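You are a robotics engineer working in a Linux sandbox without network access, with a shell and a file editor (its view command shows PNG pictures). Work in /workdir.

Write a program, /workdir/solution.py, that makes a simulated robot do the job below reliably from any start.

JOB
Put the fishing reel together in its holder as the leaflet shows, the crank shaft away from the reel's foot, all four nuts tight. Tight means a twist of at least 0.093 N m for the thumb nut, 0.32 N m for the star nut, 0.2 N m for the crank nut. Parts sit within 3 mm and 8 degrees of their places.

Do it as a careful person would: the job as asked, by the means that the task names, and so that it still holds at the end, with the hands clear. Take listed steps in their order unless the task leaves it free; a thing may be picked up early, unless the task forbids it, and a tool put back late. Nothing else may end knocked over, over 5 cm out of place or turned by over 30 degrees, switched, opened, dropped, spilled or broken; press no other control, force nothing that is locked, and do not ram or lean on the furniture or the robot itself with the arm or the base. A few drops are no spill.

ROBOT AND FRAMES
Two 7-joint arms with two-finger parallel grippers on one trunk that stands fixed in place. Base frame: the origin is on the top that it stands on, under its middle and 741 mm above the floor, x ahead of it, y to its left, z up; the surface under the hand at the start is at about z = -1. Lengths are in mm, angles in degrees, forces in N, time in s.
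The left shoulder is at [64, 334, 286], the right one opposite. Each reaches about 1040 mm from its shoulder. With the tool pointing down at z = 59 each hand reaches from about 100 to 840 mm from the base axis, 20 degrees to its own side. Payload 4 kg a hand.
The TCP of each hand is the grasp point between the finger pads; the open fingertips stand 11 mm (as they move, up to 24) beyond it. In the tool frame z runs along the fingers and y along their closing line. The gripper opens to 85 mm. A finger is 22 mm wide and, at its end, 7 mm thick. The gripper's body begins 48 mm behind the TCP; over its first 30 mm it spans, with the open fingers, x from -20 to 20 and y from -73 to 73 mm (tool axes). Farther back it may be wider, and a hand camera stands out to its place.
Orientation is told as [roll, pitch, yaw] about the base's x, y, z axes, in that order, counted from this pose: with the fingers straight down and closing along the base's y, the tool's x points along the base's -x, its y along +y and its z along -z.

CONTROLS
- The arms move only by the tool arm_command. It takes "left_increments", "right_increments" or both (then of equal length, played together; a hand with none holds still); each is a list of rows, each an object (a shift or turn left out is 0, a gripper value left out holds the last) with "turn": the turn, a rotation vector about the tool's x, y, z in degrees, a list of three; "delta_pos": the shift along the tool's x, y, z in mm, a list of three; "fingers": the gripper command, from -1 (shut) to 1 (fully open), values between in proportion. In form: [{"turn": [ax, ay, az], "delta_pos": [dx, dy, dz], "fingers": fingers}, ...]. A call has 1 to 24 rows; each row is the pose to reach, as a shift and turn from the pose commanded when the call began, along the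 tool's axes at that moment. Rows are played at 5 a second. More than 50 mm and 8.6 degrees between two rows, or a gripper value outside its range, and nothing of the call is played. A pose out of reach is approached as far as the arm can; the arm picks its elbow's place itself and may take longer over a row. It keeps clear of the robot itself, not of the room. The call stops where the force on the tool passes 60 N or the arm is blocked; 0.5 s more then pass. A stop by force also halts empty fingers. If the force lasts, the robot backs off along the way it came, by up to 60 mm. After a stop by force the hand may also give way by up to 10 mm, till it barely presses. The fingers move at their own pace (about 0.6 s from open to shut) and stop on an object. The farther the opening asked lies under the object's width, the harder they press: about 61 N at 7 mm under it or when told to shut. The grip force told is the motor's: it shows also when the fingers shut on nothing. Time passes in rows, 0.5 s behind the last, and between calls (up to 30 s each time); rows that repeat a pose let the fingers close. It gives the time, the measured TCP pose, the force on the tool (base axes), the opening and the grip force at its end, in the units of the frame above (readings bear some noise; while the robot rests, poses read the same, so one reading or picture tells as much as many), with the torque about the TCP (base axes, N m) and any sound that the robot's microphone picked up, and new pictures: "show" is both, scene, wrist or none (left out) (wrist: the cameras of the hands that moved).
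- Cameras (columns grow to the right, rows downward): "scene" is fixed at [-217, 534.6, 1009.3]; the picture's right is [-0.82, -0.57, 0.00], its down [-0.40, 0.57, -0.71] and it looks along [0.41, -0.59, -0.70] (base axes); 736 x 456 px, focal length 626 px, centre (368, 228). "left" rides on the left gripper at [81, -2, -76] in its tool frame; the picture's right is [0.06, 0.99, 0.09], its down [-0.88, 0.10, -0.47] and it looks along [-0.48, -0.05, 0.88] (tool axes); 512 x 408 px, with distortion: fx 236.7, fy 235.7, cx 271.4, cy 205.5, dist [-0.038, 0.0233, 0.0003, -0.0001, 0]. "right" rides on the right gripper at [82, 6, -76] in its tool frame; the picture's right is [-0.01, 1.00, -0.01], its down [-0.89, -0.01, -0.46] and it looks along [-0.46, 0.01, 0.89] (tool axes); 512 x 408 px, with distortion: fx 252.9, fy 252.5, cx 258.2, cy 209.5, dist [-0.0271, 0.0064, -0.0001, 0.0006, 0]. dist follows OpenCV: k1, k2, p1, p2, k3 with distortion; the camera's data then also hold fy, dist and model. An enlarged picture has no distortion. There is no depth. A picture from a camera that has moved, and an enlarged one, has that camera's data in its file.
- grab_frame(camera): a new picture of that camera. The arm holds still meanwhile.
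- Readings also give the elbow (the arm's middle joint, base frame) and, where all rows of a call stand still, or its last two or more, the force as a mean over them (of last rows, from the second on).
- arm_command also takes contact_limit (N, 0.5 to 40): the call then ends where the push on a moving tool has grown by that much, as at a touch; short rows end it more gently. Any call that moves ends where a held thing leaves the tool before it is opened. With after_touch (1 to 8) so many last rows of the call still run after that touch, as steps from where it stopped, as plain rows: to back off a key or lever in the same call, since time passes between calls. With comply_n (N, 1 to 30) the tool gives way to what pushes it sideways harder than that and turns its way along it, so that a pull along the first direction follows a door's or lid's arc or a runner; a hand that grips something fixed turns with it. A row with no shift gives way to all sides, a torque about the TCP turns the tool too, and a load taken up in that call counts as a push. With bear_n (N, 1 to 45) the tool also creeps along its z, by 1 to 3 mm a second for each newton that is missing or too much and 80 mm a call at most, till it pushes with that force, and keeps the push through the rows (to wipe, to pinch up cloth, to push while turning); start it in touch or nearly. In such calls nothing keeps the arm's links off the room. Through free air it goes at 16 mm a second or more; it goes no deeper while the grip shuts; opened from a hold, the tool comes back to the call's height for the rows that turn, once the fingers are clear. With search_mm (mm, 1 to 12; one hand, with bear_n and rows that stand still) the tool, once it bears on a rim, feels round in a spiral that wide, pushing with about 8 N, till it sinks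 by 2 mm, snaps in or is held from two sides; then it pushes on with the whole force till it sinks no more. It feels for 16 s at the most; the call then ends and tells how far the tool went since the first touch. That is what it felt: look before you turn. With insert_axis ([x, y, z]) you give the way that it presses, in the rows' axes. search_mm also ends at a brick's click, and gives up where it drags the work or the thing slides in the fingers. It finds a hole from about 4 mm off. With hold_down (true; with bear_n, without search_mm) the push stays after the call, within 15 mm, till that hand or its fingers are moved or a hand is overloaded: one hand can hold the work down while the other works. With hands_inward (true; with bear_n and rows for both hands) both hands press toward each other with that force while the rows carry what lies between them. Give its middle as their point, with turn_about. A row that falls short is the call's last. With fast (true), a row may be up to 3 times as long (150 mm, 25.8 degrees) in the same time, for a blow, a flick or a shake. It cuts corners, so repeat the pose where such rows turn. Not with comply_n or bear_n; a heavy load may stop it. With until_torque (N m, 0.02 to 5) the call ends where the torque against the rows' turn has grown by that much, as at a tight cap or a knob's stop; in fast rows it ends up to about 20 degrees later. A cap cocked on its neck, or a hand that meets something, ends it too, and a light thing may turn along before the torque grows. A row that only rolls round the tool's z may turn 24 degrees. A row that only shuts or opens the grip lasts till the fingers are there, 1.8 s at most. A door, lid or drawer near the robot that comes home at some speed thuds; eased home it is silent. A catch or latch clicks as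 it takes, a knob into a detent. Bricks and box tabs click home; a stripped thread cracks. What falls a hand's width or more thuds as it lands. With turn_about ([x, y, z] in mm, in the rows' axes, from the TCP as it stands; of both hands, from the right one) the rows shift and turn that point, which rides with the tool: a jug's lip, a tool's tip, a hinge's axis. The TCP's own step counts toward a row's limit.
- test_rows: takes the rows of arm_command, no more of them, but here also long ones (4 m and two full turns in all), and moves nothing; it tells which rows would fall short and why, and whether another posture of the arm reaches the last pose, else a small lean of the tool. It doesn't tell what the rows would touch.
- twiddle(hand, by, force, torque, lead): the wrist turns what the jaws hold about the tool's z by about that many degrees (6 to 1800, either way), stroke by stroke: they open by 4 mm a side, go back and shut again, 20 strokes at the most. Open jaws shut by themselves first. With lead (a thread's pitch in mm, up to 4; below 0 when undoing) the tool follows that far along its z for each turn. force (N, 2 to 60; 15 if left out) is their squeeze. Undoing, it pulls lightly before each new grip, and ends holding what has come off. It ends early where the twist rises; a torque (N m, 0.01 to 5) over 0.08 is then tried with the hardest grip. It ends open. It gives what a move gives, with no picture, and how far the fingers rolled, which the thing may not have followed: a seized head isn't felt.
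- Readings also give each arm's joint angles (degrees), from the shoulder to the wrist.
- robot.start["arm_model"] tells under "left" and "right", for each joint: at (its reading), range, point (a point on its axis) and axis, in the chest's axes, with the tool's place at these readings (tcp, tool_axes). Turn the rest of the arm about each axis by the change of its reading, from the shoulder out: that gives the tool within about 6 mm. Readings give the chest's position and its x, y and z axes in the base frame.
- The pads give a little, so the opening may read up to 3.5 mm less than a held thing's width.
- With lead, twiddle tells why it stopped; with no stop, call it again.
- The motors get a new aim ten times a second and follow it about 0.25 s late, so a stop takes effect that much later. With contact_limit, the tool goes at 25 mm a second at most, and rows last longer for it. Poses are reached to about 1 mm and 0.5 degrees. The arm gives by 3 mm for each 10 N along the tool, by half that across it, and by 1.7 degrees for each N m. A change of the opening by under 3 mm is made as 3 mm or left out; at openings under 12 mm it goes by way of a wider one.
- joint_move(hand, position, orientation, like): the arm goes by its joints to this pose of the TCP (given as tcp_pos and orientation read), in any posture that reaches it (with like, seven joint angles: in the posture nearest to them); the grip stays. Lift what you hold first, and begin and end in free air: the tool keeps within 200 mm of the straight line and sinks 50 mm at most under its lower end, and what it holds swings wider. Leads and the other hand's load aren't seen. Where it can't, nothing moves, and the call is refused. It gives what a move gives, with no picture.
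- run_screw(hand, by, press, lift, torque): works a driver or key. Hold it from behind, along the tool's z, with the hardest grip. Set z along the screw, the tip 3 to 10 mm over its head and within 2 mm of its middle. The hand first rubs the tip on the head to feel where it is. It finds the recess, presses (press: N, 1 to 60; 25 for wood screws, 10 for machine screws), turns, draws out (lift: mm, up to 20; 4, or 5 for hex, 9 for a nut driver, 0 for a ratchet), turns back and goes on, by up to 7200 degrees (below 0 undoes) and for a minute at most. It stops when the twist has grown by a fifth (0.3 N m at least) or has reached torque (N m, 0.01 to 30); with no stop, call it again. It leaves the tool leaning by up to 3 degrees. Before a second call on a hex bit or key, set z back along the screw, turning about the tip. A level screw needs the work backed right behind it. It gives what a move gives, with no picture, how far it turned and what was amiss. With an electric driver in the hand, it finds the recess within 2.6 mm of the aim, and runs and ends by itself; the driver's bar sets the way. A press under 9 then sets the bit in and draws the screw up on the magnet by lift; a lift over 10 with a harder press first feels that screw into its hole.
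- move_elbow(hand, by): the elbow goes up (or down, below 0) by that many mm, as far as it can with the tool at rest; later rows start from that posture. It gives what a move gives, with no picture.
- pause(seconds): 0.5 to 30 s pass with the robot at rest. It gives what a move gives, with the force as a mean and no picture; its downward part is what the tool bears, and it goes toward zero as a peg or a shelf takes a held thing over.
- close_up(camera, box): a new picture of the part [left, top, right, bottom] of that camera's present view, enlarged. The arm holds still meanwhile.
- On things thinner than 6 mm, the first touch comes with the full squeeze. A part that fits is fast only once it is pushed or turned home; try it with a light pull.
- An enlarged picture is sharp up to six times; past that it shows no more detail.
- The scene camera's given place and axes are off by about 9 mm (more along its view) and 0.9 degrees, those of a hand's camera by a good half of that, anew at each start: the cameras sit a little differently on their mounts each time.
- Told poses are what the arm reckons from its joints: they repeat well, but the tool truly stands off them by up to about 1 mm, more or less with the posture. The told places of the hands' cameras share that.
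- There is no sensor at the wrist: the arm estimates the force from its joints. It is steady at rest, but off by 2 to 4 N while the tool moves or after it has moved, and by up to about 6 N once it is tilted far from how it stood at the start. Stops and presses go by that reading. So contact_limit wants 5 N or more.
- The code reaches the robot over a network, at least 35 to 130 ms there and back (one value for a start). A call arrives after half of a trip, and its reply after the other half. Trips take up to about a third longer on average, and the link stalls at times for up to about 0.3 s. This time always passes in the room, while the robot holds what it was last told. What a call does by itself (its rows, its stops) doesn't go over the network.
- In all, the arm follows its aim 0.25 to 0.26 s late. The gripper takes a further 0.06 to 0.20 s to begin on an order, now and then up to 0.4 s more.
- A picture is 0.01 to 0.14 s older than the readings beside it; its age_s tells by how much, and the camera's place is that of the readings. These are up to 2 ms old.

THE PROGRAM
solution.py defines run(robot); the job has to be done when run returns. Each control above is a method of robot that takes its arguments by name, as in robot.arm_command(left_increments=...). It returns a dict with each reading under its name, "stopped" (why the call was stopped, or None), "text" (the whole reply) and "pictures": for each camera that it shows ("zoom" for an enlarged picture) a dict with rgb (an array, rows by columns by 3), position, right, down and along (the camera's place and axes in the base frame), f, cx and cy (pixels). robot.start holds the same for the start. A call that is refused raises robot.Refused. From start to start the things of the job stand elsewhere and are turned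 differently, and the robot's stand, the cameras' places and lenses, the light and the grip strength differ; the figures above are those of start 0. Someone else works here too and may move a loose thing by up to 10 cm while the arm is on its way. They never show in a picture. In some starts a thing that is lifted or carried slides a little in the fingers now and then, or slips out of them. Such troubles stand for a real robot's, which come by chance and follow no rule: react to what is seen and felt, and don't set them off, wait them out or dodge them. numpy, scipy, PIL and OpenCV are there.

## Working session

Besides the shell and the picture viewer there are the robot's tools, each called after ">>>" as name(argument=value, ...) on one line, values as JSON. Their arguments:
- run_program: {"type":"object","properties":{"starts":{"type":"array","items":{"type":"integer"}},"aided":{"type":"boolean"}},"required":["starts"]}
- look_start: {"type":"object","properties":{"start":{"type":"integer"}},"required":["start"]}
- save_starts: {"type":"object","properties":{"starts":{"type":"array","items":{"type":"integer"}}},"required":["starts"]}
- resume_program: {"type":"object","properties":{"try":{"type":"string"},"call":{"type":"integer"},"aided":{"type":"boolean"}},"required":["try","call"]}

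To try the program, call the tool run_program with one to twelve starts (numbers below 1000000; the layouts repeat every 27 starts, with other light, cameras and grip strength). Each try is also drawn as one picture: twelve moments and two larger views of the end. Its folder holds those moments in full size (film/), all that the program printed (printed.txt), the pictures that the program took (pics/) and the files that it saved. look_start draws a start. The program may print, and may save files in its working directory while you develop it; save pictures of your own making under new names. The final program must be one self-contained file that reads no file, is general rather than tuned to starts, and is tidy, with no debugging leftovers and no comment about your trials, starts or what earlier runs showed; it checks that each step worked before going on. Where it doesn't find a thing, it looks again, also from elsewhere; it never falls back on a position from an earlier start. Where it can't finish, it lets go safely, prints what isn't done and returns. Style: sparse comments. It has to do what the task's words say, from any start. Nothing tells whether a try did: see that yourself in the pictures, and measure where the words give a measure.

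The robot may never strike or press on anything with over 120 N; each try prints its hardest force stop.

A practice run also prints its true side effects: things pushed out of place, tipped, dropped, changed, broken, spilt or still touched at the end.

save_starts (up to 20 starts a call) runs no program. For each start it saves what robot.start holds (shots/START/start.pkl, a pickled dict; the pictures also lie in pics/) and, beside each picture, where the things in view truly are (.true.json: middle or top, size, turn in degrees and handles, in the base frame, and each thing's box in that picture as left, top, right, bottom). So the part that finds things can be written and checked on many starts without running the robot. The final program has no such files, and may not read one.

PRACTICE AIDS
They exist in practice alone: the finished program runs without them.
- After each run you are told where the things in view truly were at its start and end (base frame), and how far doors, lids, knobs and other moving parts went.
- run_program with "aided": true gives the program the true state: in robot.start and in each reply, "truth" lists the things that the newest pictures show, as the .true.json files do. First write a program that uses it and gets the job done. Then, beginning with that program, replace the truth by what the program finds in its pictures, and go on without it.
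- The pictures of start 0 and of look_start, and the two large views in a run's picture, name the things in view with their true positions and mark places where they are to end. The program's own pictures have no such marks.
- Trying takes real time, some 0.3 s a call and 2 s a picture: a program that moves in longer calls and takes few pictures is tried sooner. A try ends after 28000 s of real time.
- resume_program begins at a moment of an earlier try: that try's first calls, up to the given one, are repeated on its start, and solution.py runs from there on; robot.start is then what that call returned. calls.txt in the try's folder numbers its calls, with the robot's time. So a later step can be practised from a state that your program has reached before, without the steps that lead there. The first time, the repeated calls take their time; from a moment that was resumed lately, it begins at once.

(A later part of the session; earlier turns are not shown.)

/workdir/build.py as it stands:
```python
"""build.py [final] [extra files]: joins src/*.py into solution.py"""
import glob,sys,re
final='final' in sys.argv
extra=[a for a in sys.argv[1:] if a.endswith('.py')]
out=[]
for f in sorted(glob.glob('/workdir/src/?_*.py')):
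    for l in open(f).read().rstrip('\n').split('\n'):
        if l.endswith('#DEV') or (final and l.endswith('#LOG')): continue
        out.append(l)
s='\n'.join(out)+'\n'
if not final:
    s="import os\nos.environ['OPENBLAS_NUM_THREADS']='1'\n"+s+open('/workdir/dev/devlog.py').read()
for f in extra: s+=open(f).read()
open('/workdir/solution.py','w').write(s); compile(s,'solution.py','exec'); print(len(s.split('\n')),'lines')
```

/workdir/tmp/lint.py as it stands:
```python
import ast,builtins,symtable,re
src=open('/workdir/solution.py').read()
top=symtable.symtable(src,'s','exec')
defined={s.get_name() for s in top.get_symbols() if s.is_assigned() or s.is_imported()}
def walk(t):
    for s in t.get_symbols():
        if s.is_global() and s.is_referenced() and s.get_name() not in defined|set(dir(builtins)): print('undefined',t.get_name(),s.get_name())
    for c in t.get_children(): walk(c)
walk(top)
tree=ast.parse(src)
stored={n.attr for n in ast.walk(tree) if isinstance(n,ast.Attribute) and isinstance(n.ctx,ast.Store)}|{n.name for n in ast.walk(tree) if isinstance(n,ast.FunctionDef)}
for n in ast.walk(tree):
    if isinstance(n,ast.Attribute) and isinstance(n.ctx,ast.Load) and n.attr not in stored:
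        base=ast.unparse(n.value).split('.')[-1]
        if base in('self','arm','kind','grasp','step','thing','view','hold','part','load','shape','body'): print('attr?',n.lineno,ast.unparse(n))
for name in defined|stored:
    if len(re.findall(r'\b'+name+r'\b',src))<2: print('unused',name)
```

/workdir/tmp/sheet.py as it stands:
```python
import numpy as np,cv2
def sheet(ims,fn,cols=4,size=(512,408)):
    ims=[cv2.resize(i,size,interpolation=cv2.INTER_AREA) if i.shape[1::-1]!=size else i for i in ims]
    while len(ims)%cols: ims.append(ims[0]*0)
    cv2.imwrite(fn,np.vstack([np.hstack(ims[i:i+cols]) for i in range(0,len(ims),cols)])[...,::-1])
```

```bash
cd /workdir; grep -h "TOUCH\|touch " runs/059_*/log.txt | cut -c1-70; python3 build.py final; cd tmp; python3 lint.py | grep -v "undefined top"; cd ..; awk '{ if (length($0)>120) c++ } END {print c+0}' solution.py; cp -r src old/src_060; cp solution.py old/final_060.py; diff old/final_056.py old/final_060.py; for r in runs/056_start25[1357] runs/055_start24[0-3]; do tail -1 $r/calls.txt; done
```

```text
[82 101]     > stopped in row 21 (left hand): TOUCH
[84 105]     > stopped in row 12 (left hand): TOUCH
[84 105]   touch left -5.57 True 0.0 [0.2 0.4 1.4]
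[83 102]     > stopped in row 20 (left hand): TOUCH
[85 106]     > stopped in row 14 (left hand): TOUCH
[85 106]   touch left -5.05 True 0.0 [ 1.6 -0.8 -0.3]
[140 173]     > stopped in row 17 (right hand): TOUCH
[142 177]     > stopped in row 10 (right hand): TOUCH
[142 177]   touch right -0.45 True 0.0 [0.9 1.3 0.4]
[75 96]     > stopped in row 16 (left hand): TOUCH
[77 100]     > stopped in row 11 (left hand): TOUCH
[77 100]   touch left 2.55 True 0.0 [ 0.1 -0.9  0.1]
[129 167]     > stopped in row 18 (right hand): TOUCH
[131 171]     > stopped in row 13 (right hand): TOUCH
[131 171]   touch right -0.26 True 0.0 [ 0.9 -0.7  1.9]
[82 110]     > stopped in row 17 (left hand): TOUCH
[84 115]     > stopped in row 13 (left hand): TOUCH
[84 115]   touch left 1.83 True 0.0 [1.9 2.2 0.8]
[139 188]     > stopped in row 17 (right hand): TOUCH
[141 192]     > stopped in row 11 (right hand): TOUCH
[141 192]   touch right 0.57 True 0.0 [ 1.6  1.4 -1.6]
[101 138]     > stopped in row 20 (left hand): TOUCH
[103 142]     > stopped in row 13 (left hand): TOUCH
[103 142]   touch left -5.54 True 0.0 [-0.6 -0.4  1.9]
[158 214]     > stopped in row 17 (right hand): TOUCH
[160 218]     > stopped in row 9 (right hand): TOUCH
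[160 218]   touch right 0.33 True 0.0 [1.  2.3 0.8]
[78 97]     > stopped in row 20 (left hand): TOUCH
[80 101]     > stopped in row 13 (left hand): TOUCH
[80 101]   touch left -4.24 True 0.0 [0.6 0.3 1.4]
[133 169]     > stopped in row 17 (right hand): TOUCH
[135 173]     > stopped in row 12 (right hand): TOUCH
[135 173]   touch right 0.63 True 0.0 [0.4 0.7 1.8]
2267 lines
0
1189a1190
>         self.height_felt = False
1299,1303c1300,1304
<         T = min(rods, key=arm.strain)
<         if arm.strain(up(30) @ T) > 0.97 or arm.strain(T) > 0.97:
<             return
<         self.travel(arm, up(30) @ T, 0)
<         if arm.feel(up(-14) @ T, 2) and arm.rise(4) and arm.feel(up(-8) @ arm.aim, 0.7):
---
>         for T in sorted(rods, key=arm.strain):
>             if max(arm.strain(up(30) @ T), arm.strain(T)) > 0.97:
>                 continue
>             self.travel(arm, up(30) @ T, 0)
>             touched = arm.feel(up(-22) @ T, 2.2) and arm.rise(4) and arm.feel(up(-16) @ arm.aim, 0.7)
1305,1308c1306,1311
<             self.frame = up(error) @ self.frame
<             for each in self.arms:
<                 each.correction = inv(each.mount) @ up(-error) @ each.mount @ each.correction
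<         arm.rise(30)
---
>             arm.rise(30 - min(error, 0))
>             if touched:
>                 self.frame, self.height_felt = up(error) @ self.frame, True
>                 for each in self.arms:
>                     each.correction = inv(each.mount) @ up(-error) @ each.mount @ each.correction
>                 return
1479a1483,1484
>         if not self.height_felt:
>             raise Trouble("the fingers did not find the frame's rods")
1105 1708.5 s arm_command
1072 1536.3 s arm_command
1123 1654.4 s arm_command
1185 1820.7 s arm_command
1268 1892.0 s arm_command
1130 1555.6 s arm_command
1162 1658.8 s arm_command
1164 1788.4 s arm_command
```

>>> run_program(starts=[259,260,261,262,263,264,265,266,267,268])

```text
start 259: the program ran to its end; ended at 2096 s after 1446 calls; force stops 0; side effects: none; picture: runs/060_start259/film.png
truly, at the start (base frame, mm): spacer pillar middle [431.0, -34.0, 11.0], turned 148.0 degrees; spacer pillar middle [465.0, -197.0, 11.0], turned -141.0 degrees; spacer pillar middle [256.0, -447.0, 11.0], turned -77.0 degrees; line spool middle [366.0, -48.0, 30.0], turned -89.0 degrees; bridge plate middle [221.0, -19.0, 23.0], turned -114.0 degrees; small gear middle [180.0, -368.0, -3.0], turned -58.0 degrees; large gear middle [489.0, -213.0, -5.0], turned -139.0 degrees; drag collar middle [173.0, -209.0, 0.0], turned 62.0 degrees; gear cover middle [466.0, -321.0, 4.0], turned -65.0 degrees; double crank middle [459.0, -542.0, 6.0], turned -88.0 degrees; thumb nut middle [244.0, -420.0, -2.0], turned 44.0 degrees; thumb nut middle [328.0, -184.0, -2.0], turned -81.0 degrees; crank nut middle [334.0, -488.0, -1.0], turned 152.0 degrees; leaflet middle [644.0, -204.0, 123.0], turned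 -83.0 degrees; spool block middle [367.0, -83.0, 4.0], turned -89.0 degrees; float carton middle [609.0, 201.0, 41.0], turned -77.0 degrees
truly, at the end (base frame, mm): spacer pillar middle [317.0, -271.0, 47.0], turned 74.0 degrees; spacer pillar middle [319.0, -349.0, 47.0], turned -123.0 degrees; spacer pillar middle [279.0, -311.0, 47.0], turned -60.0 degrees; line spool middle [318.0, -310.0, 50.0], turned -43.0 degrees; bridge plate middle [318.0, -310.0, 99.0], turned -89.0 degrees; large gear middle [294.0, -311.0, 77.0], turned 171.0 degrees; drag collar middle [294.0, -311.0, 91.0], turned 137.0 degrees; gear cover middle [318.0, -311.0, 86.0], turned -88.0 degrees; double crank middle [294.0, -312.0, 128.0], turned 93.0 degrees; thumb nut middle [319.0, -349.0, 97.0], turned 109.0 degrees; thumb nut middle [317.0, -271.0, 98.0], turned -148.0 degrees; star nut middle [294.0, -311.0, 106.0], turned 93.0 degrees; crank nut middle [294.0, -311.0, 129.0], turned 172.0 degrees
Trying anew: the right arm was held up on its way.
Trying anew: the right arm was held up on its way.

start 260: the program ran to its end; ended at 1695 s after 1159 calls; force stops 0; side effects: none; picture: runs/060_start260/film.png
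truly, at the start (base frame, mm): spacer pillar middle [441.0, 245.0, 20.0], turned -157.0 degrees; spacer pillar middle [467.0, -83.0, 20.0], turned 126.0 degrees; spacer pillar middle [499.0, -73.0, 20.0], turned 92.0 degrees; line spool middle [157.0, -102.0, 35.0], turned 151.0 degrees; bridge plate middle [132.0, 186.0, 32.0], turned 173.0 degrees; small gear middle [459.0, -402.0, 6.0], turned 128.0 degrees; large gear middle [405.0, -249.0, 4.0], turned 113.0 degrees; drag collar middle [448.0, -325.0, 9.0], turned 11.0 degrees; gear cover middle [268.0, -346.0, 13.0], turned 142.0 degrees; double crank middle [236.0, -224.0, 15.0], turned -136.0 degrees; thumb nut middle [190.0, 64.0, 7.0], turned -11.0 degrees; thumb nut middle [164.0, -202.0, 7.0], turned -53.0 degrees; star nut middle [458.0, 4.0, 6.0], turned -76.0 degrees; crank nut middle [530.0, 186.0, 8.0], turned -155.0 degrees; spool block middle [468.0, 147.0, 13.0], turned -73.0 degrees; fishing line carton middle [664.0, -538.0, 40.0], turned -85.0 degrees
truly, at the end (base frame, mm): spacer pillar middle [313.0, -59.0, 55.0], turned -178.0 degrees; spacer pillar middle [348.0, -101.0, 55.0], turned 163.0 degrees; spacer pillar middle [355.0, -23.0, 55.0], turned 123.0 degrees; bridge plate middle [352.0, -63.0, 107.0], turned -94.0 degrees; large gear middle [328.0, -61.0, 86.0], turned 81.0 degrees; drag collar middle [328.0, -61.0, 100.0], turned 7.0 degrees; gear cover middle [352.0, -63.0, 95.0], turned -94.0 degrees; double crank middle [327.0, -62.0, 137.0], turned -93.0 degrees; thumb nut middle [349.0, -101.0, 106.0], turned -22.0 degrees; thumb nut middle [355.0, -23.0, 106.0], turned 27.0 degrees; star nut middle [328.0, -61.0, 115.0], turned -1.0 degrees; crank nut middle [328.0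, -61.0, 138.0], turned -137.0 degrees
Trying anew: the left arm was held up on its way.

start 261: the program ran to its end; ended at 2886 s after 1734 calls; force stops 0; side effects: none; picture: runs/060_start261/film.png
truly, at the start (base frame, mm): spacer pillar middle [504.0, 355.0, 16.0], turned -79.0 degrees; spacer pillar middle [554.0, 298.0, 16.0], turned 75.0 degrees; spacer pillar middle [293.0, 548.0, 16.0], turned -121.0 degrees; line spool middle [368.0, 434.0, 31.0], turned 7.0 degrees; bridge plate middle [404.0, 567.0, 28.0], turned -90.0 degrees; small gear middle [233.0, 193.0, 2.0], turned 6.0 degrees; large gear middle [153.0, -119.0, 1.0], turned 35.0 degrees; drag collar middle [445.0, 59.0, 6.0], turned 20.0 degrees; gear cover middle [185.0, 42.0, 10.0], turned 134.0 degrees; double crank middle [464.0, -75.0, 12.0], turned 20.0 degrees; thumb nut middle [296.0, 346.0, 3.0], turned 2.0 degrees; thumb nut middle [492.0, 315.0, 3.0], turned 107.0 degrees; star nut middle [532.0, 41.0, 2.0], turned 24.0 degrees; crank nut middle [178.0, 346.0, 5.0], turned -43.0 degrees; reel frame middle [372.0, 210.0, 60.0], turned -95.0 degrees; spool block middle [457.0, 423.0, 9.0], turned -95.0 degrees
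truly, at the end (base frame, mm): spacer pillar middle [327.0, 218.0, 52.0], turned -88.0 degrees; spacer pillar middle [372.0, 251.0, 52.0], turned 52.0 degrees; spacer pillar middle [362.0, 174.0, 52.0], turned 144.0 degrees; line spool middle [367.0, 212.0, 55.0], turned -110.0 degrees; bridge plate middle [367.0, 213.0, 104.0], turned -99.0 degrees; drag collar middle [343.0, 216.0, 96.0], turned 36.0 degrees; gear cover middle [367.0, 212.0, 91.0], turned -98.0 degrees; double crank middle [343.0, 215.0, 133.0], turned 83.0 degrees; thumb nut middle [361.0, 173.0, 103.0], turned 83.0 degrees; thumb nut middle [372.0, 251.0, 103.0], turned -114.0 degrees; star nut middle [343.0, 216.0, 112.0], turned 136.0 degrees; crank nut middle [343.0, 216.0, 134.0], turned -15.0 degrees
Trying anew: the spool did not come up.
Trying anew: the gear cover did not go on.
Trying anew: the right arm was held up on its way.
Trying anew: the fingers missed the crank.
Trying anew: the left arm was held up on its way.
Trying anew: the right arm was held up on its way.

start 262: the program ran to its end; ended at 1670 s after 1180 calls; force stops 0; side effects: none; picture: runs/060_start262/film.png
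truly, at the start (base frame, mm): spacer pillar middle [330.0, 345.0, 18.0], turned 24.0 degrees; spacer pillar middle [434.0, 50.0, 18.0], turned 172.0 degrees; spacer pillar middle [361.0, -75.0, 18.0], turned 67.0 degrees; line spool middle [523.0, 83.0, 33.0], turned -48.0 degrees; bridge plate middle [500.0, 367.0, 30.0], turned 159.0 degrees; small gear middle [407.0, 186.0, 4.0], turned 20.0 degrees; large gear middle [292.0, -238.0, 3.0], turned -36.0 degrees; drag collar middle [180.0, -141.0, 8.0], turned 94.0 degrees; gear cover middle [62.0, 189.0, 12.0], turned 120.0 degrees; double crank middle [211.0, -26.0, 14.0], turned 28.0 degrees; thumb nut middle [433.0, -12.0, 5.0], turned -23.0 degrees; thumb nut middle [348.0, 385.0, 5.0], turned 36.0 degrees; star nut middle [265.0, 261.0, 4.0], turned -151.0 degrees; crank nut middle [188.0, 76.0, 7.0], turned 75.0 degrees; leaflet middle [595.0, -95.0, 131.0], turned -137.0 degrees; reel frame middle [324.0, 99.0, 62.0], turned -137.0 degrees
truly, at the end (base frame, mm): spacer pillar middle [296.0, 134.0, 54.0], turned -156.0 degrees; spacer pillar middle [292.0, 78.0, 54.0], turned 169.0 degrees; line spool middle [322.0, 104.0, 57.0], turned 23.0 degrees; bridge plate middle [322.0, 104.0, 106.0], turned -140.0 degrees; small gear middle [322.0, 104.0, 86.0], turned -14.0 degrees; drag collar middle [307.0, 122.0, 99.0], turned 119.0 degrees; gear cover middle [322.0, 104.0, 94.0], turned -139.0 degrees; double crank middle [307.0, 122.0, 136.0], turned 39.0 degrees; thumb nut middle [351.0, 129.0, 105.0], turned 65.0 degrees; thumb nut middle [292.0, 78.0, 105.0], turned -81.0 degrees; star nut middle [307.0, 122.0, 114.0], turned -101.0 degrees; crank nut middle [307.0, 122.0, 137.0], turned 153.0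 degrees; fishing line carton middle [206.0, -456.0, 78.0], turned -141.0 degrees
Trying anew: the small gear has moved.

start 263: the program ran to its end; ended at 1539 s after 1046 calls; force stops 0; side effects: none; picture: runs/060_start263/film.png
truly, at the start (base frame, mm): spacer pillar middle [373.0, 301.0, 15.0], turned 143.0 degrees; spacer pillar middle [374.0, -18.0, 15.0], turned 103.0 degrees; spacer pillar middle [441.0, 174.0, 15.0], turned -96.0 degrees; line spool middle [657.0, 93.0, 30.0], turned -1.0 degrees; bridge plate middle [332.0, 395.0, 27.0], turned 48.0 degrees; small gear middle [485.0, 166.0, 1.0], turned -151.0 degrees; large gear middle [266.0, 191.0, -1.0], turned 50.0 degrees; drag collar middle [74.0, 154.0, 4.0], turned -109.0 degrees; gear cover middle [190.0, 44.0, 8.0], turned -143.0 degrees; double crank middle [265.0, -88.0, 10.0], turned 165.0 degrees; thumb nut middle [407.0, -86.0, 2.0], turned 83.0 degrees; thumb nut middle [523.0, 71.0, 2.0], turned 162.0 degrees; star nut middle [526.0, 16.0, 1.0], turned -77.0 degrees; crank nut middle [317.0, -142.0, 3.0], turned -117.0 degrees; reel frame middle [379.0, 100.0, 59.0], turned -139.0 degrees; leaflet middle [563.0, -182.0, 127.0], turned -138.0 degrees
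truly, at the end (base frame, mm): spacer pillar middle [407.0, 129.0, 51.0], turned 137.0 degrees; spacer pillar middle [346.0, 81.0, 51.0], turned -128.0 degrees; spacer pillar middle [352.0, 136.0, 51.0], turned -71.0 degrees; line spool middle [377.0, 105.0, 54.0], turned 54.0 degrees; bridge plate middle [377.0, 105.0, 103.0], turned -141.0 degrees; small gear middle [377.0, 105.0, 83.0], turned 135.0 degrees; large gear middle [362.0, 123.0, 81.0], turned 82.0 degrees; drag collar middle [362.0, 123.0, 95.0], turned -25.0 degrees; gear cover middle [377.0, 105.0, 90.0], turned -141.0 degrees; double crank middle [362.0, 123.0, 132.0], turned -140.0 degrees; thumb nut middle [407.0, 130.0, 102.0], turned -155.0 degrees; thumb nut middle [347.0, 81.0, 101.0], turned 176.0 degrees; star nut middle [361.0, 123.0, 110.0], turned -17.0 degrees; crank nut middle [361.0, 123.0, 133.0], turned -11.0 degrees; fishing line carton middle [247.0, -459.0, 75.0], turned -142.0 degrees

start 264: the program ran to its end; ended at 1853 s after 1328 calls; force stops 0; side effects: none; picture: runs/060_start264/film.png
truly, at the start (base frame, mm): spacer pillar middle [543.0, 92.0, 20.0], turned 44.0 degrees; spacer pillar middle [498.0, 106.0, 20.0], turned 89.0 degrees; spacer pillar middle [486.0, 422.0, 34.0], turned 76.0 degrees; line spool middle [363.0, 392.0, 35.0], turned 148.0 degrees; bridge plate middle [163.0, 136.0, 32.0], turned 123.0 degrees; small gear middle [572.0, 160.0, 6.0], turned -59.0 degrees; large gear middle [308.0, -42.0, 4.0], turned 83.0 degrees; drag collar middle [443.0, -135.0, 9.0], turned 100.0 degrees; gear cover middle [251.0, -175.0, 13.0], turned 60.0 degrees; double crank middle [429.0, -41.0, 15.0], turned 102.0 degrees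; thumb nut middle [309.0, 480.0, 7.0], turned 40.0 degrees; thumb nut middle [91.0, 112.0, 7.0], turned -90.0 degrees; star nut middle [361.0, -1.0, 6.0], turned 45.0 degrees; crank nut middle [394.0, 283.0, 8.0], turned -43.0 degrees; spool block middle [510.0, 404.0, 13.0], turned -82.0 degrees; reel frame middle [358.0, 149.0, 64.0], turned -66.0 degrees
truly, at the end (base frame, mm): spacer pillar middle [362.0, 108.0, 56.0], turned -32.0 degrees; spacer pillar middle [341.0, 183.0, 56.0], turned 90.0 degrees; spacer pillar middle [314.0, 135.0, 56.0], turned 114.0 degrees; line spool middle [352.0, 146.0, 59.0], turned 59.0 degrees; bridge plate middle [352.0, 146.0, 108.0], turned -74.0 degrees; small gear middle [351.0, 146.0, 88.0], turned 142.0 degrees; large gear middle [329.0, 139.0, 86.0], turned 50.0 degrees; drag collar middle [329.0, 139.0, 100.0], turned 40.0 degrees; gear cover middle [352.0, 145.0, 95.0], turned -74.0 degrees; double crank middle [328.0, 139.0, 137.0], turned 105.0 degrees; thumb nut middle [363.0, 108.0, 107.0], turned 94.0 degrees; thumb nut middle [341.0, 183.0, 107.0], turned -37.0 degrees; star nut middle [329.0, 139.0, 116.0], turned -140.0 degrees; crank nut middle [329.0, 139.0, 138.0], turned 17.0 degrees
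Trying anew: the left arm was held up on its way.
Trying anew: the left arm was held up on its way.

start 265: the program ran to its end; ended at 1658 s after 1141 calls; force stops 0; side effects: none; picture: runs/060_start265/film.png
truly, at the start (base frame, mm): spacer pillar middle [361.0, -48.0, 18.0], turned -120.0 degrees; spacer pillar middle [279.0, 150.0, 18.0], turned 81.0 degrees; spacer pillar middle [228.0, -148.0, 18.0], turned 81.0 degrees; line spool middle [256.0, 195.0, 33.0], turned 41.0 degrees; bridge plate middle [519.0, -147.0, 30.0], turned -95.0 degrees; small gear middle [490.0, -396.0, 4.0], turned 156.0 degrees; large gear middle [314.0, 58.0, 3.0], turned 55.0 degrees; drag collar middle [211.0, -381.0, 8.0], turned -58.0 degrees; gear cover middle [316.0, -535.0, 12.0], turned -43.0 degrees; double crank middle [226.0, -224.0, 14.0], turned 179.0 degrees; thumb nut middle [252.0, -301.0, 5.0], turned 50.0 degrees; thumb nut middle [286.0, 20.0, 5.0], turned 35.0 degrees; star nut middle [460.0, -283.0, 4.0], turned -144.0 degrees; crank nut middle [529.0, -290.0, 7.0], turned 10.0 degrees; reel frame middle [377.0, -177.0, 62.0], turned -92.0 degrees; spool block middle [508.0, 29.0, 11.0], turned -72.0 degrees
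truly, at the end (base frame, mm): spacer pillar middle [370.0, -214.0, 54.0], turned -139.0 degrees; spacer pillar middle [333.0, -172.0, 54.0], turned -43.0 degrees; spacer pillar middle [375.0, -136.0, 54.0], turned 95.0 degrees; line spool middle [373.0, -176.0, 57.0], turned 49.0 degrees; bridge plate middle [373.0, -175.0, 106.0], turned -94.0 degrees; small gear middle [373.0, -175.0, 86.0], turned 151.0 degrees; large gear middle [349.0, -173.0, 84.0], turned -9.0 degrees; drag collar middle [349.0, -173.0, 98.0], turned -79.0 degrees; gear cover middle [373.0, -175.0, 93.0], turned -94.0 degrees; double crank middle [349.0, -173.0, 135.0], turned -99.0 degrees; thumb nut middle [369.0, -215.0, 105.0], turned 86.0 degrees; thumb nut middle [375.0, -137.0, 105.0], turned 87.0 degrees; star nut middle [349.0, -174.0, 114.0], turned -9.0 degrees; crank nut middle [349.0, -174.0, 136.0], turned 116.0 degrees

start 266: the program ran to its end; ended at 1840 s after 1245 calls; force stops 0; side effects: none; picture: runs/060_start266/film.png
truly, at the start (base frame, mm): spacer pillar middle [456.0, -67.0, 11.0], turned 72.0 degrees; spacer pillar middle [251.0, 202.0, -3.0], turned 124.0 degrees; spacer pillar middle [301.0, 235.0, 11.0], turned -14.0 degrees; line spool middle [433.0, -4.0, 26.0], turned -124.0 degrees; bridge plate middle [531.0, 416.0, 23.0], turned -31.0 degrees; small gear middle [342.0, 329.0, -3.0], turned -110.0 degrees; large gear middle [214.0, 179.0, -4.0], turned -58.0 degrees; drag collar middle [206.0, 266.0, 1.0], turned -171.0 degrees; gear cover middle [66.0, 143.0, 5.0], turned 84.0 degrees; double crank middle [192.0, -165.0, 7.0], turned 34.0 degrees; thumb nut middle [377.0, 265.0, -2.0], turned 76.0 degrees; thumb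 nut middle [222.0, -13.0, -2.0], turned 171.0 degrees; star nut middle [406.0, 129.0, -3.0], turned -34.0 degrees; crank nut middle [608.0, 58.0, 0.0], turned 80.0 degrees; leaflet middle [519.0, -194.0, 124.0], turned -133.0 degrees; reel frame middle [322.0, 67.0, 55.0], turned -134.0 degrees
truly, at the end (base frame, mm): 
Trying anew: the gear cover has moved.

start 267: the program ran to its end; ended at 1982 s after 1308 calls; force stops 0; side effects: none; picture: runs/060_start267/film.png
truly, at the start (base frame, mm): spacer pillar middle [291.0, 240.0, 31.0], turned 143.0 degrees; spacer pillar middle [481.0, 469.0, 15.0], turned -164.0 degrees; spacer pillar middle [266.0, 296.0, 15.0], turned 83.0 degrees; line spool middle [36.0, 239.0, 30.0], turned 86.0 degrees; bridge plate middle [198.0, 462.0, 27.0], turned 69.0 degrees; small gear middle [142.0, -12.0, 1.0], turned -141.0 degrees; large gear middle [383.0, -187.0, 0.0], turned 151.0 degrees; drag collar middle [452.0, 197.0, 5.0], turned -24.0 degrees; gear cover middle [265.0, -89.0, 9.0], turned 94.0 degrees; double crank middle [493.0, -67.0, 11.0], turned -101.0 degrees; thumb nut middle [454.0, 95.0, 2.0], turned -79.0 degrees; thumb nut middle [200.0, 276.0, 2.0], turned 51.0 degrees; star nut middle [504.0, 388.0, 1.0], turned -105.0 degrees; crank nut middle [296.0, 18.0, 4.0], turned 170.0 degrees; float carton middle [655.0, 583.0, 80.0], turned -123.0 degrees; reel frame middle [324.0, 172.0, 59.0], turned -93.0 degrees
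truly, at the end (base frame, mm): spacer pillar middle [280.0, 178.0, 51.0], turned 41.0 degrees; spacer pillar middle [315.0, 136.0, 51.0], turned 65.0 degrees; line spool middle [319.0, 174.0, 54.0], turned 95.0 degrees; bridge plate middle [319.0, 173.0, 103.0], turned -96.0 degrees; drag collar middle [294.0, 176.0, 95.0], turned -17.0 degrees; gear cover middle [319.0, 173.0, 90.0], turned -96.0 degrees; double crank middle [295.0, 175.0, 132.0], turned -95.0 degrees; thumb nut middle [323.0, 213.0, 102.0], turned -3.0 degrees; thumb nut middle [315.0, 135.0, 102.0], turned 110.0 degrees; star nut middle [295.0, 176.0, 111.0], turned -14.0 degrees; crank nut middle [295.0, 176.0, 133.0], turned -97.0 degrees
Trying anew: the gear cover has moved.

start 268: the program ran to its end; ended at 1770 s after 1246 calls; force stops 0; side effects: none; picture: runs/060_start268/film.png
truly, at the start (base frame, mm): spacer pillar middle [280.0, -202.0, 15.0], turned 164.0 degrees; spacer pillar middle [487.0, -72.0, 15.0], turned -46.0 degrees; spacer pillar middle [365.0, 100.0, 27.0], turned -90.0 degrees; line spool middle [178.0, 40.0, 30.0], turned 173.0 degrees; bridge plate middle [97.0, -144.0, 27.0], turned -132.0 degrees; small gear middle [366.0, 97.0, 1.0], turned -38.0 degrees; large gear middle [398.0, 46.0, -1.0], turned -71.0 degrees; drag collar middle [459.0, -169.0, 4.0], turned 19.0 degrees; gear cover middle [479.0, -367.0, 8.0], turned 133.0 degrees; double crank middle [562.0, -110.0, 10.0], turned 135.0 degrees; thumb nut middle [379.0, -300.0, 2.0], turned 167.0 degrees; thumb nut middle [306.0, -226.0, 2.0], turned -62.0 degrees; star nut middle [316.0, 147.0, 1.0], turned -128.0 degrees; crank nut middle [565.0, -311.0, 3.0], turned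 174.0 degrees; leaflet middle [521.0, 157.0, 127.0], turned -50.0 degrees; reel frame middle [322.0, -95.0, 59.0], turned -49.0 degrees
truly, at the end (base frame, mm): spacer pillar middle [285.0, -122.0, 51.0], turned 155.0 degrees; spacer pillar middle [293.0, -66.0, 51.0], turned -85.0 degrees; spacer pillar middle [340.0, -129.0, 51.0], turned -113.0 degrees; line spool middle [316.0, -98.0, 54.0], turned -167.0 degrees; bridge plate middle [316.0, -98.0, 103.0], turned -53.0 degrees; large gear middle [297.0, -112.0, 81.0], turned -117.0 degrees; drag collar middle [297.0, -112.0, 95.0], turned 39.0 degrees; gear cover middle [316.0, -97.0, 90.0], turned -53.0 degrees; double crank middle [297.0, -112.0, 132.0], turned 128.0 degrees; thumb nut middle [340.0, -129.0, 102.0], turned -66.0 degrees; thumb nut middle [293.0, -67.0, 102.0], turned 37.0 degrees; star nut middle [297.0, -112.0, 111.0], turned -6.0 degrees; crank nut middle [297.0, -112.0, 133.0], turned -53.0 degrees; float carton middle [269.0, 444.0, 45.0], turned -48.0 degrees
Trying anew: the right arm was held up on its way.
```

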